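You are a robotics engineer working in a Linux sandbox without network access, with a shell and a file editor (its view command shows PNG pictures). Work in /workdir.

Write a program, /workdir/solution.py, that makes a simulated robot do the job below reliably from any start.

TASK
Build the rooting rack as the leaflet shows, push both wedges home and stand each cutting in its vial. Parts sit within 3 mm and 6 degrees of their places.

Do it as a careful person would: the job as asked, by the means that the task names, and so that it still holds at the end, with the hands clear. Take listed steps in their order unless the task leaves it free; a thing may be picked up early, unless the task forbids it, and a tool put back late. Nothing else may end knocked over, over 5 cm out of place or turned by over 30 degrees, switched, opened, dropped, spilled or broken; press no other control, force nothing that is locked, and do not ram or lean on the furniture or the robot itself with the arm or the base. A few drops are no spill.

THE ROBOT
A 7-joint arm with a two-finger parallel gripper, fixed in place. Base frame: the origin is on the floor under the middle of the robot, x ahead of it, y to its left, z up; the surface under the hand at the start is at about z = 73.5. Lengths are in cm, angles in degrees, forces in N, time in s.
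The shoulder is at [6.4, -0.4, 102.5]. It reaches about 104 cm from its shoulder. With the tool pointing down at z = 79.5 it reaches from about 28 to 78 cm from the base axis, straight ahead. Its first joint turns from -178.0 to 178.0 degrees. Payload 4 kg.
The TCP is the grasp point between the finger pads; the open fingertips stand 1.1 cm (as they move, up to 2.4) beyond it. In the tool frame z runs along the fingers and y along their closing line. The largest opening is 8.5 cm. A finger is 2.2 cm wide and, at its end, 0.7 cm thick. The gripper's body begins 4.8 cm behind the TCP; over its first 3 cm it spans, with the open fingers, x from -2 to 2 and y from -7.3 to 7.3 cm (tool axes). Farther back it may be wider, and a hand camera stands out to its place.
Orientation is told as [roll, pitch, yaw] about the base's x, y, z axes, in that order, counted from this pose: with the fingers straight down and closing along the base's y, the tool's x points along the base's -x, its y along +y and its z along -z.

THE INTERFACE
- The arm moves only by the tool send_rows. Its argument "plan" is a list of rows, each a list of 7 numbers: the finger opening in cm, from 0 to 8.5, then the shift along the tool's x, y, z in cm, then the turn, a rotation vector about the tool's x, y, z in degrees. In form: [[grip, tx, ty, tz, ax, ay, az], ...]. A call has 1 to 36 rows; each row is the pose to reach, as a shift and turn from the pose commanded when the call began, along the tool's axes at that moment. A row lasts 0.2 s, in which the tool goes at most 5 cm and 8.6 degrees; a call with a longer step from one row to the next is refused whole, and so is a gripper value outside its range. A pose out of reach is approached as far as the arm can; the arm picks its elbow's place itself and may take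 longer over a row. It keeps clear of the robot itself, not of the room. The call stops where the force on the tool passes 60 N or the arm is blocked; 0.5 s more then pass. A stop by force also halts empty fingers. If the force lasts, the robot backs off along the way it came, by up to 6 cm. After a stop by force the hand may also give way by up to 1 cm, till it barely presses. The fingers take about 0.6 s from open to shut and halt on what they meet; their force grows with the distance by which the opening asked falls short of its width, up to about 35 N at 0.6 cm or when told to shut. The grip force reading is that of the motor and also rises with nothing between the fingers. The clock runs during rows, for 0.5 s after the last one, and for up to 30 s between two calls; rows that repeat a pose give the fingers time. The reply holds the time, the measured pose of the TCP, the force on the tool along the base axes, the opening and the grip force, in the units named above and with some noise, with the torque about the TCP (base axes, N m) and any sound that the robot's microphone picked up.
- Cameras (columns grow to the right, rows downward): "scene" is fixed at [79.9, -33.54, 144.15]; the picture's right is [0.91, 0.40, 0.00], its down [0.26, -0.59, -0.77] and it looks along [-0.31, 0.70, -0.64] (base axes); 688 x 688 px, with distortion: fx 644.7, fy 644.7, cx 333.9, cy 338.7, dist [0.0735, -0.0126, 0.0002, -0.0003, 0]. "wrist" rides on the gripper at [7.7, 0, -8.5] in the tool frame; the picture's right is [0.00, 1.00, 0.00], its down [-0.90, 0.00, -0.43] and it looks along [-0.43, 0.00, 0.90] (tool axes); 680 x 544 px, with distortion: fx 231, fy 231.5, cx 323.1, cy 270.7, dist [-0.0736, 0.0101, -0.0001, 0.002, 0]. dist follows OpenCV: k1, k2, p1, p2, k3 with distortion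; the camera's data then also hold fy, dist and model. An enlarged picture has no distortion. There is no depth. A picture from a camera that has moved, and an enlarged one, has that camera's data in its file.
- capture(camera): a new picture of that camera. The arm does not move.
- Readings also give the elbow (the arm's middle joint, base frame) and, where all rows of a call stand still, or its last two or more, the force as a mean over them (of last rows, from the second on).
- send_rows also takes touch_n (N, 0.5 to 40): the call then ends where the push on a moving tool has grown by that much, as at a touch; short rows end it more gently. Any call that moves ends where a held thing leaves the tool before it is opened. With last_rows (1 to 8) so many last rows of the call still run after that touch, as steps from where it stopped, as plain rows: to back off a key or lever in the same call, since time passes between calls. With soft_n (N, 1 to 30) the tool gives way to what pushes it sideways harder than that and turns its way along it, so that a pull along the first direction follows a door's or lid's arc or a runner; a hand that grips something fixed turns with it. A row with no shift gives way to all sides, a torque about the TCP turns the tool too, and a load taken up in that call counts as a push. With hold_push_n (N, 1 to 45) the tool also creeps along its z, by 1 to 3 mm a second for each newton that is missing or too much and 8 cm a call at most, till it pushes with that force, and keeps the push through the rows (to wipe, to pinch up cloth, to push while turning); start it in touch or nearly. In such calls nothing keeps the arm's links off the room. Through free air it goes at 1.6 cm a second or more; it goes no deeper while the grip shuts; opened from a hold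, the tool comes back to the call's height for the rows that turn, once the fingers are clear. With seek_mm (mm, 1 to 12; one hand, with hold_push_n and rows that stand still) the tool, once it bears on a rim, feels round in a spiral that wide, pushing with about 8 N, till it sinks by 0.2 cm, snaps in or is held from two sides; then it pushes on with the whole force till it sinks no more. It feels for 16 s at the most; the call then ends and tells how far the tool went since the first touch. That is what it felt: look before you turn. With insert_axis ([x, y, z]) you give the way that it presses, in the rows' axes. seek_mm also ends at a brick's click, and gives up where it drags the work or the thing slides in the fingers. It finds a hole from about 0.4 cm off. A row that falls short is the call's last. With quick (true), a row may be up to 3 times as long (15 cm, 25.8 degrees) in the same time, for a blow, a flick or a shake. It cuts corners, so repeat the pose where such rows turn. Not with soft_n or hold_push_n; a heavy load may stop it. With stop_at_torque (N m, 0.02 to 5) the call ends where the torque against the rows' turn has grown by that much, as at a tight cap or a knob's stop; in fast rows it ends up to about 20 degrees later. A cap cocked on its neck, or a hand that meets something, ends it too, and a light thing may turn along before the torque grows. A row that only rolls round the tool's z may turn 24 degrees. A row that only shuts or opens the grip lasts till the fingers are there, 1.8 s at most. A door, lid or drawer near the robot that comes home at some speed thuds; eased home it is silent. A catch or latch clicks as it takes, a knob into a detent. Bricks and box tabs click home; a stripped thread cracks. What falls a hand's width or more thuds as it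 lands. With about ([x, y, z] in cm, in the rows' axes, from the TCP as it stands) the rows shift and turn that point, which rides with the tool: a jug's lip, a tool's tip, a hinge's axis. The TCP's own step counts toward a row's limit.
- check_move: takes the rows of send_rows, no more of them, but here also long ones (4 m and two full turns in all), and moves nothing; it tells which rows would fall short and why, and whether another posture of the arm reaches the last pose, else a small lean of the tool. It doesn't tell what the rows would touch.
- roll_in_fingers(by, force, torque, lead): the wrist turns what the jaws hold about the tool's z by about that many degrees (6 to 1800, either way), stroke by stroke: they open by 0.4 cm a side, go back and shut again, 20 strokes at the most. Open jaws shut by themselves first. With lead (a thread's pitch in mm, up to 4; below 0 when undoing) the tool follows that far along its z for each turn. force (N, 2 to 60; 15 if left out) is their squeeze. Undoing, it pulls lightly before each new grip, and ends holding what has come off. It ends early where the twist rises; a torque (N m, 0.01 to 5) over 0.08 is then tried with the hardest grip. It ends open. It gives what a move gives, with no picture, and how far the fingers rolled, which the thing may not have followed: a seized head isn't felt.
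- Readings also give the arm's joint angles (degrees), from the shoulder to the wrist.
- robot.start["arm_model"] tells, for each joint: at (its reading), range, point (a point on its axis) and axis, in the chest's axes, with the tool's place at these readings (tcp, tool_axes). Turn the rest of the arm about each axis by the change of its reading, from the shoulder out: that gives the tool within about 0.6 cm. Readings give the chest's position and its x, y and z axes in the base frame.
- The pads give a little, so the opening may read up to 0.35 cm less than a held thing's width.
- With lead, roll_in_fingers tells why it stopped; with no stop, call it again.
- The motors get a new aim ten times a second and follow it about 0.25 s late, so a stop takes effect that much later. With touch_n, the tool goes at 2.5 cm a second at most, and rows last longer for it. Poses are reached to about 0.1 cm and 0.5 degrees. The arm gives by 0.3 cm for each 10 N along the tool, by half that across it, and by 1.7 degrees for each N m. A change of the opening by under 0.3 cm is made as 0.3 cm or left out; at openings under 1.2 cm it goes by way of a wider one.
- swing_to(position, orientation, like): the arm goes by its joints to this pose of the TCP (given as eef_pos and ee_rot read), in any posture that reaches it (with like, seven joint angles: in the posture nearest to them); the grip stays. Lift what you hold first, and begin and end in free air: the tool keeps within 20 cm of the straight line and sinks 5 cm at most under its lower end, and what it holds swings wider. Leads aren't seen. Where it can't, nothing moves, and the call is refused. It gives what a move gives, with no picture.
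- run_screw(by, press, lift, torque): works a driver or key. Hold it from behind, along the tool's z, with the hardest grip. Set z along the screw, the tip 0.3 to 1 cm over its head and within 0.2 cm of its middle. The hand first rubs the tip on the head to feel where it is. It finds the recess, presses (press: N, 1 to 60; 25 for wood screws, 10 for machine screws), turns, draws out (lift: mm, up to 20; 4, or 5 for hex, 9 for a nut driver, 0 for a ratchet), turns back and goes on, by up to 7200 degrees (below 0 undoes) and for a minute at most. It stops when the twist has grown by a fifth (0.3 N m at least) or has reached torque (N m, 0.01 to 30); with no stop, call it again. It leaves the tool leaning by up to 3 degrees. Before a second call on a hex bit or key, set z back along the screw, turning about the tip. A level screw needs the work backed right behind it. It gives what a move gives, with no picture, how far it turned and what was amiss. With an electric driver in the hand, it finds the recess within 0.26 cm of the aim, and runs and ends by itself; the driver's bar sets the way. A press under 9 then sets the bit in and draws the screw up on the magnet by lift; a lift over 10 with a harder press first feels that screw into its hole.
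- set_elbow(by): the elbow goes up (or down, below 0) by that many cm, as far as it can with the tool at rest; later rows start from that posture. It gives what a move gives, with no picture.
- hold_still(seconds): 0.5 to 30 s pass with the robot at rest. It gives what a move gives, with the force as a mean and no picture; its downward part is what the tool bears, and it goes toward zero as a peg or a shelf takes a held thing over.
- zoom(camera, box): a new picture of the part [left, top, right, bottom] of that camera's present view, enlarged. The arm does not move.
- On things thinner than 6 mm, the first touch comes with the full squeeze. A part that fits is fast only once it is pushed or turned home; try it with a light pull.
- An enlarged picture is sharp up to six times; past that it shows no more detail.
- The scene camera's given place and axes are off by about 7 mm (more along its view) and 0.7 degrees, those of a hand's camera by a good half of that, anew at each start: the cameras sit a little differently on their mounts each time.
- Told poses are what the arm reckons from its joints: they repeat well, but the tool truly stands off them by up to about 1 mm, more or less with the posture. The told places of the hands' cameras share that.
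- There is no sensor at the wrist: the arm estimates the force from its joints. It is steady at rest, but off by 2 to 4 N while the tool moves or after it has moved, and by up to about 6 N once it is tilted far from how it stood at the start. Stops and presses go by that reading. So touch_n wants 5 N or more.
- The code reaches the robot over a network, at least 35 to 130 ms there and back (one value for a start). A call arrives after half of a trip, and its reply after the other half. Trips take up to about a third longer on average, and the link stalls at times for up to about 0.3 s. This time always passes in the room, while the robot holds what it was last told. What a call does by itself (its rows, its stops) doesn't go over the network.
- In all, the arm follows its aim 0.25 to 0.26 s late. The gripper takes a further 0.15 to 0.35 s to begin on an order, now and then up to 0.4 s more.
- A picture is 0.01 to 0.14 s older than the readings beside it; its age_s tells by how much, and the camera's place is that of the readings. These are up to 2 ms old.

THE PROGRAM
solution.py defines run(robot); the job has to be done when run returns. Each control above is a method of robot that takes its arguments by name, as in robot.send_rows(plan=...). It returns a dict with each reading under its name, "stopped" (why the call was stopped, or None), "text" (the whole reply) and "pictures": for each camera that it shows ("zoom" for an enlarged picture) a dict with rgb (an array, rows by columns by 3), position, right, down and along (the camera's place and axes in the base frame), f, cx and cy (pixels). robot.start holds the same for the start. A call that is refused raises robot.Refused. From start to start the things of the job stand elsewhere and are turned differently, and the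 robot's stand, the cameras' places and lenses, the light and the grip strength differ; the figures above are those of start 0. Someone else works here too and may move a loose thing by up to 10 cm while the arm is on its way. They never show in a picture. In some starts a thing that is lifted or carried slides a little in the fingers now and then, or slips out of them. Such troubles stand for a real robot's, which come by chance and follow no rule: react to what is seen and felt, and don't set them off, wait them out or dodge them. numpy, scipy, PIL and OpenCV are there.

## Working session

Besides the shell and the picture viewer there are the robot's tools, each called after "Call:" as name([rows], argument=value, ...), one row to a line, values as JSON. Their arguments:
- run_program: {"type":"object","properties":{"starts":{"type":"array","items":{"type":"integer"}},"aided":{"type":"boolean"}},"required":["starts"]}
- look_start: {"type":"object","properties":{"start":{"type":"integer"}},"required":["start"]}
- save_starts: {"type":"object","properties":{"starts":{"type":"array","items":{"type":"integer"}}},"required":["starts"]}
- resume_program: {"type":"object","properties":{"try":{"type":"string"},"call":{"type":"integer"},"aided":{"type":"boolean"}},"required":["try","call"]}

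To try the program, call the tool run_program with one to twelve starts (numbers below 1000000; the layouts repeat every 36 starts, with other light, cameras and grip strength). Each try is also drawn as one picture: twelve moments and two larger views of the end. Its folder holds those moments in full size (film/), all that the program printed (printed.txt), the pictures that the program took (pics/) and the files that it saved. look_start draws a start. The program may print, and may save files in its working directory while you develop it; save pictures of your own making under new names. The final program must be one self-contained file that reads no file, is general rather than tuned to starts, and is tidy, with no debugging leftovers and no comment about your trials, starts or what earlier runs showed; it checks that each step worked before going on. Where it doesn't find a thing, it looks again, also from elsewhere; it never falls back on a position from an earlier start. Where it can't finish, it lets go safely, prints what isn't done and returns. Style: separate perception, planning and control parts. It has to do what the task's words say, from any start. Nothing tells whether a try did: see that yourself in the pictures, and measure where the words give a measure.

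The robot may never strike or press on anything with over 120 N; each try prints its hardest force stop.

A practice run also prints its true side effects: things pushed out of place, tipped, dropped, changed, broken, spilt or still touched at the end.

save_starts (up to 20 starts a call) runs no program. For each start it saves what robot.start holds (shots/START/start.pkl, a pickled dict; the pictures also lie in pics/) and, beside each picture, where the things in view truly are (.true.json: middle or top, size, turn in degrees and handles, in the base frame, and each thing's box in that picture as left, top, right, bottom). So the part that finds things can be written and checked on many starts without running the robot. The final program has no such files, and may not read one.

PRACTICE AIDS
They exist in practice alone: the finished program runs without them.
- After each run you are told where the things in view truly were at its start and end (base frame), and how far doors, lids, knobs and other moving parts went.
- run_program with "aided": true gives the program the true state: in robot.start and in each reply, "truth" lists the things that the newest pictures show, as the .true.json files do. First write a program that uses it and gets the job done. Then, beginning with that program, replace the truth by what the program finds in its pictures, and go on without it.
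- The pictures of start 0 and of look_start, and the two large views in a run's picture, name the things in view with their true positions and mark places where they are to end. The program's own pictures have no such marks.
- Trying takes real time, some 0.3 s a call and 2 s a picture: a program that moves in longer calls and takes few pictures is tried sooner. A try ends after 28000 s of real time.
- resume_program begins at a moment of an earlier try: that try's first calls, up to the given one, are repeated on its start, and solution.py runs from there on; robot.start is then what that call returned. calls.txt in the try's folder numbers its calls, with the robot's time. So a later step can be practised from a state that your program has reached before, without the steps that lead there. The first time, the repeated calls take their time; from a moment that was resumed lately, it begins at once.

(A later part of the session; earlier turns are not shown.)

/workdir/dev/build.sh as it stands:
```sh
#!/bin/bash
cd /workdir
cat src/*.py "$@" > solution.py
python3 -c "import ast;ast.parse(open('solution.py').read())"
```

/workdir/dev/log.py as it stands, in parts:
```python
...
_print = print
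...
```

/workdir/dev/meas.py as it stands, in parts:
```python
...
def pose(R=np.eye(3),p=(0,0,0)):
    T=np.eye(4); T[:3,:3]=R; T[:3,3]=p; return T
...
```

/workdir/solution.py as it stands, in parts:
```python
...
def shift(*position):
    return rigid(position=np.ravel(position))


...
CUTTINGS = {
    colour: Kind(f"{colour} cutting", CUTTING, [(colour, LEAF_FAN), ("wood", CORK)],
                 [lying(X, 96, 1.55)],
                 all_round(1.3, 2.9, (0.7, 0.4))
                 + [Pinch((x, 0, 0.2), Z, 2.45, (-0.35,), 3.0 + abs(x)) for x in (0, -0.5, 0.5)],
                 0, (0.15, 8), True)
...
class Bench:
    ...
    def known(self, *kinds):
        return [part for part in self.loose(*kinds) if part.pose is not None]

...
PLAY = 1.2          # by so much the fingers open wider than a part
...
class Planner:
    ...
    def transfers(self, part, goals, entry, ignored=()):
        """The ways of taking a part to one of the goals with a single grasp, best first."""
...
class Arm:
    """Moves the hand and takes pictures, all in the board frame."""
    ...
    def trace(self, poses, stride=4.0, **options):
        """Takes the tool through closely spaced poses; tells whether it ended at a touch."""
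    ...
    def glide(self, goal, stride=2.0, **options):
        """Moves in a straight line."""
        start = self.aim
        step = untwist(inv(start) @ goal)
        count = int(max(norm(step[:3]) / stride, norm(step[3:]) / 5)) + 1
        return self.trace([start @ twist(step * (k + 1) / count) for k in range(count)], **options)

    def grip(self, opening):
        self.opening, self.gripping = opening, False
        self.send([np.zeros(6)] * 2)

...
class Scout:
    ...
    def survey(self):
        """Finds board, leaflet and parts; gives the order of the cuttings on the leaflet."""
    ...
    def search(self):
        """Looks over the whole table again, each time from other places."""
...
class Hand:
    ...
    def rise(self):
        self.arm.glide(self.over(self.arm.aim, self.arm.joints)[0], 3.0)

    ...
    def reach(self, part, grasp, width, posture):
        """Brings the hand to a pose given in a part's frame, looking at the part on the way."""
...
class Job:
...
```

```bash
cd /workdir; cat src/10_kit.py; cat src/24_finding.py; cat exp/g2.py; cat dev/log.py; cat dev/gf.py
```

```text
# ==================================================================================================
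# The kit and the hand
# ==================================================================================================

BOARD_HEIGHT = 74.4                    # over the floor, roughly; it is measured at the start
BOARD_X, BOARD_Y, TABLE_Z = (-44, 44), (-23.5, 9), -0.9
BASE_TOP, RAIL_SEAT, RAIL_TOP, SOCKET_FLOOR = 2.0, 8.0, 9.0, 0.8
MORTISE_X, SOCKETS_X, SLOT_Y = 13.8, (-9.6, -3.2, 3.2, 9.6), -3.5
VIAL_RADIUS, VIAL_LENGTH = 1.4, 11.0
RINGS = list(itertools.product((-31.0, -23.5), (-7.5, -16.0)))
TUBES = list(itertools.product((23.5, 32.0), (-7.5, -16.0)))
CHEEK_RESTS = (shift(-22.5, 1.5, 1.36), shift(22.5, 1.5, 1.36))
SLATE_REST, RAIL_REST = shift(-33.5, 2.5, 0.4), shift(0, -17.5, 1.2)


def pierced_top(half_width, z):
    """The top edges that the base and the rail share: outline, mortises and round holes."""
    return np.vstack([rectangle(span(17), span(half_width), z, 2.0)]
                     + [rectangle((x - 0.64, x + 0.64), span(1.64), z) for x in span(MORTISE_X)]
                     + [circle(1.46, z, x, count=10) for x in SOCKETS_X])


def mirrored(half_profile):
    return [(0, y, z) for y, z in half_profile] + [(0, -y, z) for y, z in half_profile[::-1]]


BASE = Shape(np.vstack([pierced_top(4.5, BASE_TOP),
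                        rectangle(span(4.54), (SLOT_Y - 0.29, SLOT_Y + 0.29), BASE_TOP)]),
             [box(span(17), span(4.5), (0, BASE_TOP))])
FIXTURES = Shape(
    np.vstack([circle(r, 1.2, x, y, 8) for x, y in RINGS for r in (1.48, 2.0)]
              + [circle(r, 5.4, x, y, 8) for x, y in TUBES for r in (1.1, 1.7)]),
    [post(2.0, (0, 1.2), x, y) for x, y in RINGS] + [post(1.7, (0, 5.4), x, y) for x, y in TUBES]
    + [box((x - 1.7, x + 1.7), (-1.3, 4.3), (0, 1.2)) for x in span(22.5)]
    + [box((-39.05, -27.95), (1.3, 3.7), (0, 1.2))]
    + [box((x - 0.5, x + 0.5), (-20.7, -14.3), (0, 1.2)) for x in span(6.4)])

# A cheek's origin is amid its lower shoulders, a cutting's under its collar, the others' underneath.
CHEEK = Shape(
    np.vstack([prism(mirrored([(2.67, 0.03), (2.67, 5.97)]), 0.57 * X, 0.9),
               prism(mirrored([(1.6, -1), (1.6, 0)]), 0.6 * X, 0.6),
               prism(mirrored([(1.6, 6), (1.6, 8.6)]), 0.6 * X, 0.6),
               prism(mirrored([(0.64, 7), (0.64, 7.86)]), 0.6 * X, 0.6),
               rectangle(span(0.45), span(1.45), 8.75, 0.6)]),
    [box(span(0.6), span(2.7), (0, 6)), box(span(0.6), span(1.6), (-1.15, 8.75))],
    opaque=[box(span(0.58), span(2.68), (0.02, 5.98)), box(span(0.6), span(1.6), (-1, 8.6))])
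SLATE = Shape(block(span(4.5), 0.25, (0, 4), 0.9), [box(span(4.5), span(0.25), (0, 4))])
RAIL = Shape(np.vstack([pierced_top(2.5, 1.0), rectangle(span(17), span(2.5), 0.0, 2.0)]),
             [box(span(17), span(2.5), (0, 1))])
WEDGE_HEAD = box((-2.2, -0.4), span(0.6), (0, 2))
WEDGE = Shape(
    np.vstack([block((-2.18, -0.42), 0.58, (0.02, 1.98)), block((-0.4, 2.0), 0.6, (0, 0.8)),
               outline(np.array(mirrored([(0.4, 0.2), (0.4, 0.6)])) + 2.2 * X, 0.6)]),
    [WEDGE_HEAD, box(span(2.2), span(0.6), (0, 0.8))],
    opaque=[WEDGE_HEAD.swollen(-0.02), box((-0.5, 2.0), span(0.6), (0, 0.8)),
            box((1.9, 2.2), span(0.4), (0.2, 0.6))])
VIAL = Shape(np.vstack([circle(1.4, VIAL_LENGTH), circle(1.14, VIAL_LENGTH), circle(1.13, 0.5)]),
             [post(VIAL_RADIUS, (0, VIAL_LENGTH))],
             [(VIAL_RADIUS, 0.2, VIAL_LENGTH), (1.13, 0.5, VIAL_LENGTH)], [])
VIAL_ENDS = Shape(np.vstack([VIAL.edges, circle(1.2, 0), circle(1.4, 0.2)]), VIAL.solids, [], [])
END_FOR_END = shift(VIAL_LENGTH * Z) @ turn(X, 180)
CORK = [post(1.45, (0, 1.3)), post(1.35, (1.2, 1.4)), post(1.05, (-0.9, 0))]
STEM = post(0.2, (-5, 5.2))
LEAF_FAN = [box(span(2.2), span(0.7), (3.2, 6.0)), box(span(1.2), span(0.7), (6.0, 7.9))]
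CUTTING = Shape(
    np.vstack([circle(r, z) for r, z in ((1.35, 1.4), (1.45, 1.3), (1.45, 0), (0.93, -1))]),
    [*CORK, STEM, *LEAF_FAN],
    [(1.45, 0, 1.3), (1.05, -0.88, 0), (0.2, -4.8, -1), (0.2, 1.4, 3.0)], [*CORK, STEM])
LEAFLET = Shape(rectangle(span(21), (0, 29.7), 0.0, 2.5), [box(span(21), (-0.5, 29.7), (-0.8, 0))])
LEAFLET_LEAN = shift(0, 0, -0.3) @ turn(X, 60)

PAD_LENGTH = 3.75
FINGERS_DOWN = np.diag([-1.0, 1.0, -1.0])   # the tool's axes at zero roll, pitch and yaw


def fingertip(opening):
    """How far the fingertips stand beyond the TCP; the fingers swing on links."""
    return np.sqrt(5.715 ** 2 - (opening / 2 - 0.52) ** 2) - 3.28


def link(a, b, half_width, half_thickness):
    a, b = np.array(a, float), np.array(b, float)
    return Solid(frame((a + b) / 2, b - a, X), (half_width, half_thickness, norm(b - a) / 2 + 0.5))


@lru_cache(maxsize=None)
def hand_solids(opening):
    """The hand in the tool frame, pads first."""
    tip, half = fingertip(opening), opening / 2
    crank = np.interp(opening, (0, 4, 8.5), (5.7, 6.3, 6.3)), -6.3 - 0.29 * opening
    finger = [box(span(1.1), (half, half + 0.7), (tip - PAD_LENGTH, tip)),
              box(span(0.75), (half + 0.7, half + 1.35), (tip - 4.2, tip - 0.65)),
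              box(span(1.4), (half + 0.15, half + 2.5), (tip - 5.6, tip - 3.9)),
              link((0, half + 2.5, tip - 5), (0, *crank), 1.7, 0.65),
              link((0, half + 0.75, tip - 4.6), (0, 1.27, -7.9), 1.95, 0.6),
              link((0, 3.5, -8.6), (0, *crank), 0.6, 0.8)]
    return [part.moved(turn(Z, side)) for part in finger for side in (0, 180)] + [
        box(span(1.5), span(2.6), (-7, -4.8)), box(span(1.5), span(4.2), (-10.2, -6.8)),
        post(3.8, (-24, -10.1)), box((-5.7, -3.4), span(1.4), (-12.5, -8.2)),
        box((3.5, 8), span(4.8), (-17.7, -13.9)), box((3.5, 7), span(0.7), (-13.3, -10.2)),
        box((6.2, 9.9), span(1.4), (-11.7, -8.1))]


@lru_cache(maxsize=None)
def hand_skin(opening):
    return np.vstack([solid.skin(0.6 if k < 4 else 1.5)
                      for k, solid in enumerate(hand_solids(opening))])


# ==================================================================================================
# Perception: finding loose parts
# ==================================================================================================

# Ranges of log(green / red), log(blue / green) and log(brightness), all relative to the board.
PALETTE = {"purple": ((-0.8, -0.08), (0.24, 2), (-2, 1)),
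           "green": ((0.22, 2), (-2, -0.12), (-2, 1)),
           "red": ((-3, -0.52), (-0.2, 1), (-2, 1)),
           "yellow": ((-0.16, 0.12), (-3, -0.42), (-1, 1)),
           "wood": ((-0.42, -0.14), (-0.6, -0.13), (-0.8, 1)),
           "walnut": ((-0.45, -0.12), (-0.17, 0.18), (-2, -0.12)),
           "slate": ((-0.14, 0.04), (0.06, 0.26), (-2, -0.2))}
BOARD_TILES = [box((x - 0.2, x + 11.2), (y - 0.2, y + 11), (-0.1, 0))
               for x in range(*BOARD_X, 11) for y in np.linspace(*BOARD_Y, 3, endpoint=False)]
LEVELS, CELL = (0.4, 1.0, 1.6, 4.0, 7.0, 10.0), 0.4


def board_colour(views):
    ground = ground_grid(BOARD_X, BOARD_Y, 0, 1.5).reshape(-1, 3)
    return np.median(np.vstack([sample(view.rgb, view.project(ground))[
        view.shows(ground, LANDMARKS.solids)] for view in views]), 0)


def colour_map(view, colour, reference):
    """How much each pixel is of the colour, from 0 to 1."""
    light = np.log((cv2.GaussianBlur(view.rgb, (0, 0), 0.7) + 4) / (reference + 4), dtype=np.float32)
    hues = light[..., 1] - light[..., 0], light[..., 2] - light[..., 1], light.max(2)
    if colour == "glass":  # a streak that is greener than what lies behind it
        behind = cv2.morphologyEx(hues[0], cv2.MORPH_OPEN, np.ones((51, 51)))
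        board = view.silhouette(BOARD_TILES) > view.silhouette([BASE.solids[0].swollen(-0.1)])
        behind[board] = np.maximum(behind[board], 0)
        return np.clip((hues[0] - behind - 0.03) / 0.05, 0, 1) * (hues[0] < 0.3) * (hues[1] > -0.2)
    inside = [np.minimum(hue - low, high - hue) for hue, (low, high) in zip(hues, PALETTE[colour])]
    share = np.clip(0.5 + np.min(inside, 0) / 0.06, 0, 1)
    return np.maximum(share, hues[2] < -1.1) if colour == "walnut" else share  # black in the shade


def ground_height(points):
    return np.where(box(BOARD_X, BOARD_Y, span(99)).distance(points) < 0, 0.0, TABLE_Z)


class Finder:
    """Finds parts in several views: their colours vote for places, their edges settle the pose."""

    def __init__(self, views, reference, hiders):
        self.views, self.reference = views, reference
        self.tall = [solid for solid in hiders if solid.pose[2, 3] > 2]
        self.ground = ground_grid((-56, 56), (-28, 28), 0, CELL)
        self.ground[..., 2] = ground_height(self.ground)
        self.maps, self.sights, self.layers = {}, {}, {}

    def colour_maps(self, colour):
        if colour not in self.maps:
            self.maps[colour] = [colour_map(view, colour, self.reference) for view in self.views]
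        return self.maps[colour]

    def layer(self, colour, level):
        """For each place at a height over the ground, the share of views that show the colour."""
        points = self.ground + level * Z
        if level not in self.sights:
            self.sights[level] = [
                (view.project(points),
                 view.shows(points, self.tall) * np.maximum(0, unit(view.eye - points)[..., 2]))
                for view in self.views]
        if (colour, level) not in self.layers:
            pixels, weights = zip(*self.sights[level])
            votes = sum(weight * sample(image, uv)
                        for image, uv, weight in zip(self.colour_maps(colour), pixels, weights))
            self.layers[colour, level] = np.float32(votes / (sum(weights) + 0.2))
        return self.layers[colour, level]

    def votes(self, kind, rest, taken):
        """How well the colours agree with the kind resting like this, at each place."""
        reach = CELL * np.ceil((np.abs(apply(rest, kind.shape.skin)[:, :2]).max() + 1.5) / CELL)
        patch, shares = ground_grid(span(reach), span(reach), 0, CELL), []
        for colour, solids in kind.colours:
            depth = np.stack([distance_from(moved(solids, rest), patch + z * Z) for z in LEVELS])
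            inside = depth < 0
            around = (depth > 0.4) & (depth < 1.2) & inside.any((1, 2), keepdims=True)
            kernels = np.float32(inside / inside.sum() - 0.7 * around / around.sum())
            shares.append(sum(cv2.filter2D(self.layer(colour, z) * ~taken(z), -1, kernel)
                              for z, kernel in zip(LEVELS, kernels) if kernel.any()))
        return np.prod(np.maximum(shares, 0), 0) ** (1 / len(shares))

    def guesses(self, kind, solids):
        """The poses with most votes, in room that the solids leave free."""
        @lru_cache
        def taken(level):
            points = (self.ground + level * Z).reshape(-1, 1, 3)
            return clearance(points, solids, 0.3).reshape(self.ground.shape[:2]) < 0.2

        best = []
        for rest in kind.rests:
            found, alike = [], kind.turns == 0 and rest[2, 2] > 0.9
            for yaw in [0] if alike else range(0, 360, 12):
                votes = self.votes(kind, turn(Z, yaw) @ rest, taken)
                for _ in range(5 if alike else 1):
                    at = np.unravel_index(np.argmax(votes), votes.shape)
                    found.append((votes[at], shift(self.ground[at]) @ turn(Z, yaw) @ rest))
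                    votes[norm(self.ground - self.ground[at], axis=2) < 1.2] = 0
            best += sorted(found, key=lambda guess: -guess[0])[:12 // len(kind.rests)]
        return [guess for guess in best if guess[0] > 0.06]

    def find(self, kind, solids, hiders):
        """The likeliest pose of one more part of the kind, and how sure that is."""
        best = None, 0.0
        for votes, pose in self.guesses(kind, solids):
            pose, support = settle_pose(self.views, kind, pose, 0.35, 6, hiders)
            if support * votes ** 0.25 > best[1]:
                best = pose, support * votes ** 0.25
        return best

    def near(self, kind, pose, hiders):
        """The same for a part that may be close to a given pose, resting or not."""
        spread = 0.3, 0.3, 0.3, 4, 4, 4 if kind.turns else 0
        pose, support = fit_pose(self.views, kind.shape, pose, spread, hiders)
        share = colour_share(self.views, Part(kind, pose), self.reference, hiders)
        return pose, support * (0.6 if share < 0.1 else 1)

    def discount(self, colour, solids):
        """Keeps what is known to be there from voting for something else."""
        for view, image in zip(self.views, self.colour_maps(colour)):
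            image[view.silhouette([solid.swollen(0.2) for solid in solids]) > 0] *= 0.3
        self.layers = {key: layer for key, layer in self.layers.items() if key[0] != colour}


def settle_pose(views, kind, pose, reach, yaw, hiders):
    """Fits a resting part that is expected within a reach and a yaw of the given pose."""
    (height, tilt), axis = kind.slack, pose[:3, 2]
    upright = abs(axis[2]) > 0.9
    axes = frame((pose @ kind.shape.solids[0].pose)[:3, 3], Z, pose[:3, 0] if upright else axis)
    spread = np.array([reach, reach, height, tilt, tilt, yaw], float)
    if kind.turns == 0:
        spread[5 if upright else 3] = 0
    pose, support = fit_pose(views, kind.shape, pose, spread, hiders, axes, guesses=40)
    body = apply(pose, kind.shape.solids[0].skin(0.3))
    sunk = ground_height(body.mean(0)) - body[:, 2].min()
    if height and sunk > 0.05:  # a single camera judges distance poorly
        spread[2] = 0
        return fit_pose(views, kind.shape, shift(sunk * Z) @ pose, spread, hiders, axes, guesses=40)
    return pose, support


def right_way_round(view, pose, hiders):
    """How much better the ends of a lying vial fit than they would the other way round."""
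    as_is, reversed_ = (settle_pose([view], replace(VIALS, shape=VIAL_ENDS), way, 0.15, 0.5, hiders)[1]
                        for way in (pose, pose @ END_FOR_END))
    return np.nan_to_num(as_is - reversed_)


def held_pose(views, shape, expected, pads, hiders):
    """Fits a gripped part, which may have slid along the pads and swung about their closing line."""
    def fit(pose, reach, swing, **search):
        return fit_pose(views, shape, pose, (reach, 0.1, reach, 0.3, swing, 0.3), hiders, pads,
                        **search)

    def refined(pose):
        pose, support = fit(pose, 0.12, 1, trust=100)
        count = sum(len(visible_pieces(view, shape, pose, hiders)) for view in views)
        return np.nan_to_num(support - 0.28) * count, support, pose

    best = refined(expected)
    needed = 3 + 1.25 * max(best[0], 0)   # the less plausible a pose, the more it has to show
    for swing, slide, aside in itertools.product((0, -15, 15, -30, 30, -48, 48), (0, 0.8, 1.6),
                                                 (0, -0.7, 0.7)):
        if swing and (aside or best[1] > 0.62):
            continue
        start = pads @ shift(aside, 0, slide) @ turn(Y, swing) @ inv(pads) @ expected
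        other = refined(fit(start, 0.5, 8, trust=15, guesses=300)[0])
        away = norm(apply(other[2], shape.skin) - apply(expected, shape.skin), axis=1).max()
        merit = other[0] - gap(other[2], expected)[1] / 8
        if merit > needed and away > 0.3:
            best, needed = other, merit
    return best[2], best[1]


def colour_share(views, part, reference, hiders):
    """How much of the place where a part should be shows its colour; NaN if that is out of view."""
    colour, solids = part.kind.colours[0]
    points = apply(part.pose, np.vstack([solid.swollen(-0.5 * solid.half).skin(0.4) for solid in solids]))
    shares = np.concatenate([sample(colour_map(view, colour, reference), view.project(points))[
        view.shows(points, hiders)] for view in views])
    return shares.mean() if len(shares) > 0.6 * len(points) else np.nan



def main(robot):
    job = restore(robot, '/workdir/runs/031_start0/state858.pkl'); arm, hand = job.arm, job.hand
    out = []
    _n = Arm.note
    def note(self, r, *a):
        out.append(f"{r['grip_width']}/{r['grasp_force']}{'!' if r['stopped'] else ''}")
        with suppress(Setback): return _n(self, r, *a)
    Arm.note = note
    for seat in job.seats[-3:]:
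        move = job.planner.next_move(seat)
        hand.reach(move.part, move.grasp, move.width, move.pick)
        for k in range(10):
            out.clear(); P = arm.aim
            arm.grip_gently(move.width); out.append('|')
            arm.glide(shift(1.5 * Z) @ P, 0.5)
            arm.trace([shift(4 * Z) @ P, shift(2, 0, 4) @ P, shift(2 * Z) @ P])
            arm.glide(P, 0.3)
            _print(seat.name[:3], *[o for o in out if not o.startswith('3.5')])
            arm.grip(move.width + PLAY)
        hand.rise()


# ---- development logging (not part of the final program) ----
import pickle, time, traceback, sys, copy
np.set_printoptions(suppress=True, linewidth=200, precision=2)
_LOG = open('log.txt', 'w'); _T0 = time.time(); _S = dict(n=0, job=None, truth=None); _FITS = []
def log(*a):
    print(f"#{_S['n']}", *a, file=_LOG, flush=True)
class _Spy:
    def __init__(self, robot): self._r = robot; self.start = robot.start; self.Refused = robot.Refused
    def __getattr__(self, name):
        f = getattr(self._r, name)
        def call(**k):
            try: r = f(**k)
            except self.Refused as e:
                log('REFUSED', name, str(e)[:150]); raise
            _S['n'] += 1
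            for p in r.get('pictures', {}).values(): p['call'] = _S['n']; _S.setdefault('pics', []).append(_S['n'])
            if 'truth' in r and r.get('pictures'): _S['truth'] = r['truth']
            if 'eef_pos' in r:
                arm = _S['job'].arm; T = inv(arm.board) @ told_tool(r)
                snd = [l[:80] for l in r['text'].replace('heard: \n','heard: ').split('\n') if 'sound' in l or 'heard' in l]
                log(f"  {name[:5]} n{len(k.get('plan', []))}", {a: b for a, b in k.items() if a not in ('plan', 'position', 'orientation', 'like')} or '', f"t{r['t']:.0f}", T[:3, 3], 'F', np.round(arm.board[:3, :3].T @ r['force'], 1), 'g', r['grip_width'], r['grasp_force'], (r['stopped'] or '')[:70], *snd)
            return r
        return call
_vi = View.__init__
def _view_init(self, picture, *a):
    _vi(self, picture, *a); self.call = picture.get('call', 0)
View.__init__ = _view_init
def _light(v):
    w = copy.copy(v); w.rgb = None; return w.__dict__
_fp = fit_pose
_NAMES = {id(globals()[n]): n for n in 'BASE CHEEK SLATE RAIL WEDGE VIAL CUTTING LEAFLET LANDMARKS'.split()}
def fit_pose(views, shape, pose, spread, hiders=(), axes=None, **k):
    out, s = _fp(views, shape, pose, spread, hiders, axes, **k)
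    chain = [sys._getframe(i).f_code.co_name for i in (1, 2, 3, 4, 5)]
    if 'find' not in chain and 'held_pose' not in chain:
        A = pose if axes is None else axes
        who = next(c for c in chain if c not in ('settle_pose', '<listcomp>', '<genexpr>', 'best_fit', '<lambda>', 'fit'))
        log(' fit', who, _NAMES.get(id(shape), 'rack'), [v.call for v in views][:4], untwist(inv(A) @ out @ inv(pose) @ A), f's{s:.2f}', 'at', out[:3, 3])
        _FITS.append(dict(who=who, shape=_NAMES.get(id(shape)) or shape.edges, views=[_light(v) for v in views], pose=pose, spread=spread, hiders=[(h.pose, h.half, h.is_round) for h in hiders], axes=axes, out=out, s=s, k=k))
    return out, s
_hp = held_pose
def held_pose(views, shape, pose, A, hiders):
    out, s = _hp(views, shape, pose, A, hiders)
    log(' held', _NAMES.get(id(shape)), [v.call for v in views][:4], untwist(inv(A) @ out @ inv(pose) @ A), f's{s:.2f}', 'at', out[:3, 3])
    _FITS.append(dict(who='in_hand', shape=_NAMES.get(id(shape)), views=[_light(v) for v in views], pose=pose, spread=None, hiders=[(h.pose, h.half, h.is_round) for h in hiders], axes=A, out=out, s=s, k={}))
    return out, s
_ff = Finder.find
def _find(self, kind, *a):
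    p, s = _ff(self, kind, *a); log(' found', kind.name, None if p is None else (p[:3, 3], p[:3, 2]), round(s, 2)); return p, s
Finder.find = _find
_nm = Planner.next_move
def _next(self, seat):
    m = _nm(self, seat)
    if isinstance(m, Nudge): log('PLAN nudge', m.part.kind.name, m.part.pose[:3, 3], m.stroke); return m
    f = m and bool(m.seat); tl = lambda T: round(angle_between(T[:3, 2], -Z))
    log('PLAN', seat.name, m and (m.part.kind.name, m.part.pose[:3, 3], '>', m.goal[:3, 3], f, m.width, tl(m.part.pose @ m.grasp), tl(m.goal @ m.grasp), round(m.cost, 1)))
    return m
Planner.next_move = _next
_st = Job.step
def _step(self, seat):
    b = self.bench
    if not self.hand.move: pickle.dump(dict(n=_S['n'], start={k: v for k, v in self.arm.robot.start.items() if k != 'pictures'}, board=self.arm.board, mount=self.arm.mount_errors, opening=self.arm.opening,
                     base=b.base, leaflet=b.leaflet, reference=b.reference, parts=[(p.pose, p.fitted) for p in b.parts], order=[s.name.split()[0] for s in self.seats[-4:]],
                     seats=[b.parts.index(s.part) if s.part else None for s in self.seats]), open(f"state{_S['n']}.pkl", 'wb'))
    log('STEP', seat.name, 'real', round(time.time() - _T0))
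    return _st(self, seat)
Job.step = _step
_cs = colour_share
def colour_share(views, part, *a):
    r = _cs(views, part, *a); log(' share', sys._getframe(1).f_code.co_name, part.kind.name, round(float(r), 2)); return r
_se = Scout.check_seated
def _seated(self, seat, part, place):
    try: _se(self, seat, part, place)
    finally: log('SEATED', seat.name, part.pose is not None and np.array(seat.miss(self.bench.base, part.pose)))
Scout.check_seated = _seated
def restore(robot, path):
    d = pickle.load(open(path, 'rb')); now = robot.start
    robot.start = d['start']
    job = _S['job'] = Job(robot); arm, b = job.arm, job.bench
    arm.reading, arm.mount_errors, arm.opening = now, d['mount'] if isinstance(d['mount'], dict) else dict(wrist=d['mount'], scene=np.eye(4)), d['opening']; arm.set_board(d['board'])
    b.base = d.get('base', np.eye(4))
    b.leaflet, b.reference = d['leaflet'], d['reference']
    for p, (pose, fitted) in zip(b.parts, d['parts']): p.pose, p.fitted = pose, fitted
    job.seats = rack_seats(d['order'])
    for s, k in zip(job.seats, d['seats']): s.part = None if k is None else b.parts[k]
    _S['n'] = d['n']; arm.told_aim = told_tool(now)
    return job
def main(robot):
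    job = _S['job'] = Job(robot); job.run()
_print = print
def print(*a, **k):
    _print(*a, **k)
    if 'file' not in k: log('PRINT', *a)
def run(robot):
    try: main(_Spy(robot))
    except Exception: print(traceback.format_exc()[-900:])
    pickle.dump(_FITS, open('fits.pkl', 'wb')); pickle.dump(_S.get('pics', []), open('piccalls.pkl', 'wb'))
    print('calls', _S['n'], 'real', round(time.time() - _T0), 't', _S['job'].arm.reading['t'])

def resume(robot, path):
    job = restore(robot, path)
    job.scout.survey = lambda: None; seats = job.seats; globals()['rack_seats'] = lambda o: seats; fl = job.fill
    job.fill = lambda seat: seat.part or fl(seat); job.run()
import re,sys,glob
for r in sys.argv[1:]:
    print('==',r); cur=None; out=[]
    for l in open(f'runs/{r}/log.txt'):
        if ' PLAN ' in l:
            m=re.search(r"\('(\w+) cutting'.*np.float64\((2\.\d+)\)",l)
            cur=[l.split()[0],m.group(1),m.group(2),[]] if m else None
            if 'nudge' in l: cur=[l.split()[0],l.split()[3],'nudge',[]]
            if cur: out.append(cur)
        m=re.search(r" g ([\d.]+) ([\d.]+)",l)
        if cur and m and float(m.group(2))>2: cur[3].append((float(m.group(1)),float(m.group(2))))
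    for c in out:
        if c[3] or c[2]=='nudge': print(c[:3], c[3][:3], 'max',max([f for _,f in c[3]] or [0]))
```

```bash
cd /workdir; cat > exp/g3.py <<'EOF'


def main(robot):
    job = _S['job'] = Job(robot); arm, hand, bench = job.arm, job.hand, job.bench
    job.scout.survey()
    out = []
    _n = Arm.note
    def note(self, r, *a, **k):
        out.append((r['grip_width'], r['grasp_force']))
        return _n(self, r, *a, **k)
    Arm.note = note
    for colour, asked in zip(CUTTINGS, (2.68, 2.61, 2.54, 2.47)):
        for attempt in range(3):
            try:
                part = bench.known(CUTTINGS[colour])
                if not part:
                    job.scout.search(); continue
                part = part[0]
                moves = [m for m in job.planner.transfers(part, part.pose[None], Z) if m.width > 2.8]
                if not moves:
                    _print(colour, 'no grasp'); break
                move = moves[0]
                hand.reach(part, move.grasp, move.width, move.pick)
                P = arm.aim; res = []
                for k in range(12):
                    arm.grip(asked); a = out[-1]
                    arm.trace([shift(0.7 * Z) @ P, shift(2 * Z) @ P]); b = out[-1]
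                    arm.glide(P, 0.5)
                    arm.grip(move.width + PLAY)
                    res.append((*a, *b))
                res = np.array(res)
                _print(colour[:3], asked, 'w', res[:, 0].min(), res[:, 0].max(), 'F', res[:, 1].min(), res[:, 1].max(), '| w', res[:, 2].min(), res[:, 2].max(), 'F', res[:, 3].min(), res[:, 3].max())
                hand.rise()
                break
            except Setback as s:
                _print(colour, s); arm.grip(4.1); hand.rise()
EOF
dev/build.sh dev/log.py exp/g3.py; python3 -c "import ast;ast.parse(open('solution.py').read())"
```

```text
(no output)
```

Call:
run_program(starts=[0,18,9,3])

```text
start 0: the program ran to its end; ended at 213 s after 140 calls; force stops 0; side effects: rack cutting0 broken; picture: runs/048_start0/film.png
truly, at the start (base frame, cm): side cheek middle [37.9, 60.6, 79.6], turned -45.0 degrees; locking wedge middle [26.0, 53.2, 75.4], turned -36.0 degrees; side cheek middle [69.8, 28.7, 79.6], turned -45.0 degrees; locking wedge middle [34.3, 49.9, 75.4], turned -43.0 degrees; top rail middle [40.4, 31.2, 76.1], turned -45.0 degrees; rooting vial middle [28.7, 66.8, 79.9], turned -136.0 degrees; tradescantia cutting middle [75.2, 24.7, 75.8], turned -2.0 degrees; rooting vial middle [36.1, 83.1, 74.9], turned 136.0 degrees; pothos cutting middle [45.0, 38.3, 75.8], turned 13.0 degrees; rooting vial middle [21.6, 69.7, 79.9], turned -154.0 degrees; coleus cutting middle [64.0, 1.5, 75.8], turned 114.0 degrees; rooting vial middle [18.3, 51.0, 79.9], turned -27.0 degrees; philodendron cutting middle [73.7, 8.9, 75.8], turned -62.0 degrees; slate sign middle [30.9, 69.0, 76.8], turned -45.0 degrees; work board middle [47.7, 38.5, 76.6], turned -45.0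 degrees; rooting rack base middle [52.8, 43.6, 75.4], turned -45.0 degrees
truly, at the end (base frame, cm): side cheek middle [37.9, 60.6, 79.6], turned -45.0 degrees; locking wedge middle [26.0, 53.2, 75.4], turned -36.0 degrees; side cheek middle [69.8, 28.7, 79.6], turned -45.0 degrees; locking wedge middle [34.3, 49.9, 75.4], turned -43.0 degrees; top rail middle [40.4, 31.2, 76.1], turned -45.0 degrees; tradescantia cutting middle [75.2, 24.5, 75.8], turned -2.0 degrees; rooting vial middle [36.1, 83.1, 74.9], turned 136.0 degrees; pothos cutting middle [45.0, 38.1, 75.8], turned 13.0 degrees; rooting vial middle [21.6, 69.7, 79.9], turned -154.0 degrees; coleus cutting middle [64.0, 1.5, 75.8], turned 114.0 degrees; rooting vial middle [18.3, 51.0, 79.9], turned -27.0 degrees; philodendron cutting middle [73.7, 8.9, 75.8], turned -62.0 degrees; work board middle [47.7, 38.5, 76.6], turned -45.0 degrees; rooting rack base middle [52.8, 43.6, 75.4], turned -45.0 degrees; leaflet middle [69.8, 58.6, 86.8], turned -42.0 degrees
pur 2.68 w 2.72 2.72 F 0.0 0.1 | w 2.72 2.72 F 0.0 0.2
gre 2.61 w 2.6 2.64 F 1.4 2.6 | w 2.6 2.64 F 1.4 2.3
red no grasp
yellow no grasp
calls 140 real 186 t 212.6

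start 18: the program ran to its end; ended at 42 s after 25 calls; force stops 0; side effects: none; picture: runs/048_start18/film.png
truly, at the start (base frame, cm): side cheek middle [34.4, 50.0, 79.6], turned -45.0 degrees; locking wedge middle [39.2, 28.1, 75.4], turned -168.0 degrees; side cheek middle [66.2, 18.1, 79.6], turned -45.0 degrees; locking wedge middle [72.4, 0.7, 75.4], turned -4.0 degrees; top rail middle [36.9, 20.6, 76.1], turned -45.0 degrees; rooting vial middle [6.4, 44.0, 79.9], turned -117.0 degrees; tradescantia cutting middle [54.4, -3.2, 75.6], turned -48.0 degrees; rooting vial middle [44.5, 25.5, 79.9], turned 49.0 degrees; pothos cutting middle [49.9, 2.8, 75.8], turned 47.0 degrees; rooting vial middle [17.9, 35.6, 79.9], turned -155.0 degrees; coleus cutting middle [64.6, 9.4, 75.8], turned 179.0 degrees; rooting vial middle [21.8, 58.5, 79.9], turned 70.0 degrees; philodendron cutting middle [71.5, 11.4, 75.8], turned -140.0 degrees; slate sign middle [27.3, 58.4, 76.8], turned -45.0 degrees; work board middle [44.1, 27.9, 76.6], turned -45.0 degrees; rooting rack base middle [49.3, 33.0, 75.4], turned -45.0 degrees
truly, at the end (base frame, cm): side cheek middle [34.4, 50.0, 79.6], turned -45.0 degrees; locking wedge middle [39.2, 28.1, 75.4], turned -168.0 degrees; side cheek middle [66.2, 18.1, 79.6], turned -45.0 degrees; locking wedge middle [72.4, 0.7, 75.4], turned -4.0 degrees; top rail middle [36.9, 20.6, 76.1], turned -45.0 degrees; rooting vial middle [6.4, 44.0, 79.9], turned -117.0 degrees; tradescantia cutting middle [54.4, -3.2, 75.6], turned -48.0 degrees; rooting vial middle [44.5, 25.5, 79.9], turned 49.0 degrees; pothos cutting middle [49.9, 2.8, 75.8], turned 47.0 degrees; rooting vial middle [17.9, 35.6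, 79.9], turned -155.0 degrees; coleus cutting middle [64.6, 9.4, 75.8], turned 179.0 degrees; rooting vial middle [21.8, 58.5, 79.9], turned 70.0 degrees; philodendron cutting middle [71.5, 11.4, 75.8], turned -140.0 degrees; slate sign middle [27.3, 58.4, 76.8], turned -45.0 degrees; work board middle [44.1, 27.9, 76.6], turned -45.0 degrees; rooting rack base middle [49.3, 33.0, 75.4], turned -45.0 degrees
purple no grasp
green no grasp
red no grasp
yellow no grasp
calls 25 real 74 t 42.2

start 9: the program ran to its end; ended at 378 s after 249 calls; force stops 0; side effects: rack cutting1 broken; picture: runs/048_start9/film.png
truly, at the start (base frame, cm): side cheek middle [59.7, 21.0, 79.6], turned -90.0 degrees; locking wedge middle [47.2, 5.1, 75.4], turned 37.0 degrees; side cheek middle [59.7, -24.0, 79.6], turned -90.0 degrees; locking wedge middle [39.9, -36.4, 75.4], turned -162.0 degrees; top rail middle [40.7, -1.5, 76.1], turned -90.0 degrees; rooting vial middle [42.3, 37.9, 79.9], turned 75.0 degrees; tradescantia cutting middle [54.9, -38.2, 75.8], turned 158.0 degrees; rooting vial middle [74.4, 26.2, 74.9], turned -88.0 degrees; pothos cutting middle [48.2, -3.7, 75.8], turned 3.0 degrees; rooting vial middle [47.8, 24.4, 79.9], turned 89.0 degrees; coleus cutting middle [51.7, -29.2, 75.8], turned 123.0 degrees; rooting vial middle [66.5, 10.3, 79.9], turned 4.0 degrees; philodendron cutting middle [45.5, -41.4, 75.8], turned -96.0 degrees; slate sign middle [60.7, 32.0, 76.8], turned -90.0 degrees; work board middle [50.9, -1.5, 76.6], turned -90.0 degrees; rooting rack base middle [58.1, -1.5, 75.4], turned -90.0 degrees
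truly, at the end (base frame, cm): side cheek middle [59.6, 21.0, 79.6], turned -90.0 degrees; locking wedge middle [47.2, 5.1, 75.4], turned 37.0 degrees; side cheek middle [59.7, -24.0, 79.6], turned -90.0 degrees; locking wedge middle [39.9, -36.4, 75.4], turned -162.0 degrees; top rail middle [40.6, -1.5, 76.1], turned -90.0 degrees; tradescantia cutting middle [54.9, -38.0, 75.8], turned 158.0 degrees; rooting vial middle [74.4, 26.2, 74.9], turned -88.0 degrees; pothos cutting middle [48.2, -5.3, 75.8], turned 3.0 degrees; rooting vial middle [47.8, 24.4, 79.9], turned 89.0 degrees; coleus cutting middle [51.7, -29.2, 75.8], turned 123.0 degrees; rooting vial middle [66.5, 10.3, 79.9], turned 4.0 degrees; philodendron cutting middle [44.8, -41.4, 75.8], turned -95.0 degrees; slate sign middle [60.6, 32.0, 76.8], turned -90.0 degrees; work board middle [50.9, -1.5, 76.6], turned -90.0 degrees; rooting rack base middle [58.1, -1.5, 75.4], turned -90.0 degrees
pur 2.68 w 2.68 3.07 F 0.0 1.5 | w 2.68 2.76 F 0.0 1.2
green the arm was stopped in row 2: the held thing left the tool; the commanded pose is now the measured one
gre 2.61 w 2.55 2.99 F 0.0 1.2 | w 2.6 2.65 F 0.0 0.8
red no grasp
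yellow the arm was stopped in row 2: the held thing left the tool; the commanded pose is now the measured one
yellow the arm was stopped in row 2: the held thing left the tool; the commanded pose is now the measured one
yellow the arm was stopped in row 1: the held thing left the tool; the commanded pose is now the measured one
calls 249 real 367 t 377.6

start 3: the program ran to its end; ended at 452 s after 302 calls; force stops 0; side effects: rack cutting2 broken; rack cutting3 broken; picture: runs/048_start3/film.png
truly, at the start (base frame, cm): side cheek middle [41.5, 50.0, 79.6], turned -45.0 degrees; locking wedge middle [15.0, 45.2, 75.4], turned -64.0 degrees; side cheek middle [73.3, 18.1, 79.6], turned -45.0 degrees; locking wedge middle [77.9, -4.7, 75.4], turned -102.0 degrees; top rail middle [43.9, 20.6, 76.1], turned -45.0 degrees; rooting vial middle [31.1, 56.1, 79.9], turned -48.0 degrees; tradescantia cutting middle [59.3, -0.1, 75.8], turned -142.0 degrees; rooting vial middle [55.2, 45.0, 79.9], turned 7.0 degrees; pothos cutting middle [77.8, 9.2, 75.8], turned 86.0 degrees; rooting vial middle [38.5, 35.7, 79.9], turned 91.0 degrees; coleus cutting middle [56.7, 20.2, 75.8], turned 33.0 degrees; rooting vial middle [61.7, 39.0, 79.9], turned -46.0 degrees; philodendron cutting middle [69.0, -7.4, 75.8], turned 42.0 degrees; slate sign middle [34.4, 58.4, 76.8], turned -45.0 degrees
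truly, at the end (base frame, cm): side cheek middle [41.5, 50.0, 79.6], turned -45.0 degrees; locking wedge middle [15.0, 45.2, 75.4], turned -64.0 degrees; side cheek middle [73.3, 18.1, 79.6], turned -45.0 degrees; locking wedge middle [77.9, -4.7, 75.4], turned -102.0 degrees; top rail middle [43.9, 20.6, 76.1], turned -45.0 degrees; rooting vial middle [31.1, 56.1, 79.9], turned -48.0 degrees; tradescantia cutting middle [59.0, 0.1, 75.8], turned -142.0 degrees; rooting vial middle [55.2, 45.0, 79.9], turned 7.0 degrees; pothos cutting middle [78.3, 9.2, 75.8], turned 85.0 degrees; rooting vial middle [38.5, 35.7, 79.9], turned 91.0 degrees; coleus cutting middle [56.7, 20.2, 75.8], turned 33.0 degrees; rooting vial middle [61.7, 39.0, 79.9], turned -46.0 degrees; philodendron cutting middle [69.3, -7.6, 75.8], turned 44.0 degrees; slate sign middle [34.4, 58.4, 76.8], turned -45.0 degrees; work board middle [51.2, 27.9, 76.6], turned -45.0 degrees; rooting rack base middle [56.3, 33.0, 75.4], turned -45.0 degrees
pur 2.68 w 2.69 2.75 F 0.0 1.4 | w 2.69 2.75 F 0.1 1.0
gre 2.61 w 2.6 2.69 F 1.5 2.4 | w 2.6 2.69 F 0.8 2.3
red 2.54 w 2.52 3.32 F 0.0 2.0 | w 2.52 2.64 F 0.1 1.6
yellow the arm was stopped in row 1: the held thing left the tool; the commanded pose is now the measured one
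yel 2.47 w 2.48 2.57 F 0.0 1.6 | w 2.48 2.57 F 0.1 1.0
calls 302 real 438 t 451.5
```

```bash
cd /workdir; grep -v -e ' fit ' -e share -e found runs/048_start0/log.txt | sed -n 12,75p | cut -c1-150; echo; grep -v -e ' fit ' -e share -e found runs/048_start3/log.txt | awk '{print}' | grep -e 'n2 ' | sed -E 's/.*(F \[.*)/\1/' | awk '{printf "%s/%s ", $(NF-1), $NF} END {print ""}'
```

```text
#26   send_ n2  t64 [-22.17  -9.66  22.08] F [-1.6  1.   0.6] g 4.08 0.0 
#27   swing n0  t67 [29.5   2.25 15.  ] F [-2.  -0.7  1.4] g 4.08 0.0 
#30   send_ n5 {'touch_n': 8.0} t71 [29.44  2.33  5.5 ] F [-1.7  1.1  0.1] g 4.08 0.0 
#33   send_ n2 {'touch_n': 8.0} t73 [29.45  2.32  2.99] F [-0.8  0.6  1.5] g 4.08 0.0 
#34   send_ n2  t75 [29.4   2.32  3.02] F [-1.3  0.4  1.5] g 2.72 0.1 stopped in row 2: the held thing left the tool; the commanded pose is 
#35   send_ n2  t76 [29.39  2.33  5.04] F [-0.1 -0.8  0.7] g 2.72 0.0 
#36   send_ n5  t78 [29.39  2.32  2.98] F [-0.9  0.4  2.3] g 2.72 0.1 
#37   send_ n2  t79 [29.4   2.31  2.98] F [-0.7  0.4  2.2] g 4.12 0.0 
#38   send_ n2  t80 [29.4   2.31  2.98] F [-0.7  0.4  2.2] g 2.72 0.0 
#39   send_ n2  t81 [29.41  2.32  5.05] F [-0.4  0.7  0.9] g 2.72 0.2 
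#40   send_ n5  t83 [29.46  2.35  3.  ] F [-0.4 -2.   1.3] g 2.72 0.1 
#41   send_ n2  t84 [29.45  2.34  3.  ] F [-0.4 -1.9  1.3] g 4.12 0.0 
#42   send_ n2  t86 [29.45  2.34  3.  ] F [-0.4 -2.   1.4] g 2.72 0.0 
#43   send_ n2  t86 [29.36  2.38  5.07] F [0.5 0.1 1.6] g 2.72 0.1 
#44   send_ n5  t88 [29.41  2.38  2.95] F [ 0.4 -0.7  1.1] g 2.72 0.0 
#45   send_ n2  t90 [29.43  2.38  2.98] F [ 0.1 -0.4  0.6] g 4.12 0.0 
#46   send_ n2  t91 [29.43  2.38  2.98] F [ 0.1 -0.4  0.5] g 2.72 0.1 
#47   send_ n2  t92 [29.42  2.37  5.01] F [ 0.3 -0.3  2. ] g 2.72 0.1 
#48   send_ n5  t93 [29.41  2.32  2.95] F [-1.2 -0.4  2. ] g 2.72 0.0 
#49   send_ n2  t95 [29.42  2.33  3.07] F [-0.8  0.8  1.5] g 4.12 0.1 
#50   send_ n2  t96 [29.42  2.33  3.07] F [-0.9  0.9  1.6] g 2.72 0.0 
#51   send_ n2  t97 [29.36  2.32  5.03] F [-0.5  0.1  1.5] g 2.72 0.2 
#52   send_ n5  t99 [29.4   2.35  2.96] F [ 0.4 -0.8  2.5] g 2.72 0.2 
#53   send_ n2  t100 [29.41  2.36  2.98] F [ 0.1 -1.2  2.8] g 4.12 0.2 
#54   send_ n2  t102 [29.41  2.34  2.98] F [ 0.  -1.3  2.7] g 2.72 0.0 
#55   send_ n2  t103 [29.4   2.32  5.04] F [-0.2  0.6  0.3] g 2.72 0.0 
#56   send_ n5  t104 [29.43  2.32  2.97] F [-1.  -0.   1.6] g 2.72 0.0 
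#57   send_ n2  t106 [29.44  2.32  2.97] F [-1.1 -0.1  1.5] g 4.12 0.0 
#58   send_ n2  t107 [29.44  2.32  2.97] F [-1.1 -0.1  1.6] g 2.72 0.1 
#59   send_ n2  t108 [29.43  2.28  5.02] F [-1.7 -0.8  0.3] g 2.72 0.0 
#60   send_ n5  t109 [29.39  2.32  2.95] F [-0.9  0.2  1.5] g 2.72 0.1 
#61   send_ n2  t111 [29.39  2.33  2.98] F [-1.   0.1  1.6] g 4.12 0.1 
#62   send_ n2  t112 [29.4   2.32  2.98] F [-0.9  0.2  1.6] g 2.72 0.0 
#63   send_ n2  t113 [29.36  2.3   4.94] F [-0.1  0.8  0.4] g 2.72 0.0 
#64   send_ n4  t114 [29.4   2.34  2.99] F [ 0.1 -0.9  1.4] g 2.72 0.1 
#65   send_ n2  t116 [29.41  2.33  3.01] F [-0.3 -0.4  0.6] g 4.12 0.0 
#66   send_ n2  t117 [29.41  2.33  3.01] F [-0.3 -0.4  0.6] g 2.72 0.1 
#67   send_ n2  t118 [29.44  2.33  5.01] F [ 0.1 -0.8  0.2] g 2.72 0.0 
#68   send_ n5  t120 [29.43  2.35  3.05] F [-1.3  0.4  0.2] g 2.72 0.2 
#69   send_ n2  t121 [29.39  2.36  3.06] F [-0.4 -0.6  1.9] g 4.12 0.1 
#70   send_ n2  t122 [29.39  2.36  3.06] F [-0.3 -0.6  1.8] g 2.72 0.1 
#71   send_ n2  t123 [29.47  2.35  5.06] F [-0.9  0.4  1. ] g 2.72 0.0 
#72   send_ n5  t125 [29.41  2.34  3.  ] F [-1.5  0.6  0.1] g 2.72 0.0 
#73   send_ n2  t126 [29.42  2.33  2.99] F [-1.6  0.6 -0.1] g 4.12 0.1 
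#74   send_ n2  t127 [29.42  2.33  2.99] F [-1.6  0.7 -0.1] g 2.72 0.1 
#75   send_ n2  t128 [29.41  2.33  5.01] F [-0.9  0.5 -0.1] g 2.72 0.1 
#76   send_ n5  t130 [29.44  2.32  3.02] F [-0.4 -0.1  1.6] g 2.72 0.0 
#77   send_ n2  t131 [29.45  2.32  3.01] F [-0.5 -0.4  1.4] g 4.12 0.1 
#78   send_ n2  t132 [29.44  2.31  3.01] F [-0.5 -0.4  1.5] g 2.72 0.0 
#79   send_ n2  t134 [29.4   2.31  4.95] F [-1.1 -0.1  0.8] g 2.72 0.0 
#80   send_ n4  t135 [29.42  2.33  3.01] F [-2.3  1.1  3.1] g 2.72 0.1 
#81   send_ n2  t136 [29.42  2.33  3.01] F [-2.   1.   3.8] g 4.12 0.1 
#82   send_ n4  t138 [29.44  2.27 15.  ] F [-0.5 -1.1  1.1] g 4.12 0.0 
#83   send_ n2  t139 [29.44  2.28 14.97] F [ 0.2 -1.2  1.8] g 4.12 0.0 
#84   swing n0  t142 [-1.99 -9.   18.8 ] F [-0.9  0.9  1. ] g 4.12 0.0 
#85   send_ n2  t143 [-1.93 -9.06 14.79] F [0.4 1.2 0.5] g 4.12 0.1 
#88   send_ n5 {'touch_n': 8.0} t148 [-2.05 -9.13  5.53] F [-0.3  0.1  0.9] g 4.12 0.1 
#91   send_ n2 {'touch_n': 8.0} t149 [-2.1  -9.06  3.13] F [-0.6 -0.6  1. ] g 4.12 0.2 
#92   send_ n2  t151 [-2.11 -9.08  3.14] F [-0.6 -0.8  1.4] g 2.6 2.4 
#93   send_ n2  t152 [-2.06 -8.99  5.17] F [-2.1  0.6 -0.3] g 2.6 2.2 
#94   send_ n5  t153 [-2.06 -9.05  3.13] F [-1.  -0.4  1. ] g 2.6 2.1 
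#95   send_ n2  t154 [-2.06 -9.06  3.13] F [-0.8 -0.6 -0.1] g 4.08 0.1 
#96   send_ n2  t156 [-2.06 -9.06  3.14] F [-0.8 -0.7  0.3] g 2.64 2.4 
#97   send_ n2  t157 [-2.01 -9.01  5.16] F [-0.6  0.9 -1.2] g 2.64 1.4 

8.52/0.0 4.08/0.0 4.08/0.1 2.72/0.5 2.72/1.0 4.08/0.1 pose/is 2.75/0.4 4.11/0.0 2.69/0.5 2.69/0.9 4.17/0.0 2.72/0.7 2.72/0.1 4.08/0.1 2.72/1.2 2.72/0.8 4.11/0.0 2.75/1.0 2.75/0.7 4.11/0.1 2.69/0.7 2.69/0.7 4.08/0.0 2.72/0.9 2.69/0.2 4.08/0.0 2.72/1.4 2.72/0.6 4.11/0.1 2.75/0.8 2.72/0.3 4.11/0.0 2.75/0.4 2.75/0.1 4.17/0.2 2.69/1.2 2.69/0.5 4.08/0.0 4.08/0.0 4.08/0.0 2.69/2.2 2.64/1.6 4.11/0.1 2.6/2.1 2.6/2.2 4.08/0.1 2.64/1.8 2.6/2.3 4.08/0.1 2.69/1.5 2.69/1.4 4.11/0.1 2.64/2.4 2.6/1.4 4.08/0.1 2.69/1.6 2.69/0.8 4.11/0.1 2.6/2.1 2.6/2.0 4.08/0.0 2.69/1.6 2.64/2.1 4.11/0.1 2.64/2.1 2.64/1.7 4.08/0.0 2.69/1.8 2.69/1.1 4.11/0.0 2.6/2.0 2.6/1.9 4.08/0.0 2.69/2.2 2.64/1.6 4.11/0.1 4.11/0.1 4.11/0.1 4.11/0.0 2.64/2.0 2.6/1.5 4.08/0.0 pose/is 2.6/1.6 4.08/0.0 pose/is 2.6/0.4 4.08/0.1 2.6/0.5 2.6/0.5 4.08/0.0 2.64/0.3 2.64/0.1 4.11/0.1 2.57/0.8 2.57/0.2 4.17/0.1 2.57/0.1 2.57/0.5 4.08/0.1 2.6/0.1 2.6/0.2 4.08/0.1 2.6/0.6 2.6/0.2 4.08/0.0 2.52/0.9 2.52/0.5 4.11/0.0 2.57/0.8 2.57/0.5 4.17/0.0 2.57/0.3 2.57/0.9 4.08/0.1 4.08/0.0 4.08/0.0 2.57/3.2 2.52/2.8 4.08/0.0 2.52/3.1 2.52/2.9 4.08/0.1 2.57/2.9 2.52/3.0 4.08/0.0 2.57/4.0 2.52/2.6 4.08/0.1 2.57/3.5 2.52/2.8 4.08/0.1 pose/is 2.52/1.2 4.08/0.1 2.45/2.0 2.45/2.2 4.11/0.1 pose/is 2.57/0.2 4.17/0.0 2.52/0.9 2.48/1.1 4.08/0.1 2.16/0.0 pose/is 4.08/0.0 4.08/0.1 4.08/0.1 2.57/1.1 2.52/0.8 4.08/0.2 pose/is 2.52/1.0 4.08/0.1 pose/is 2.52/0.5 4.11/0.0 2.48/1.1 2.48/0.7 4.08/0.0 2.52/1.3 2.52/0.5 4.08/0.1 pose/is 2.52/0.2 4.11/0.0 pose/is 2.57/0.1 4.17/0.1 2.48/1.0 2.48/0.6 4.08/0.0 2.52/0.5 2.52/0.6 4.08/0.1 pose/is 2.52/0.4 4.11/0.1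 pose/is 2.52/0.4 4.08/0.0 pose/is 2.52/0.9 4.08/0.1 
```

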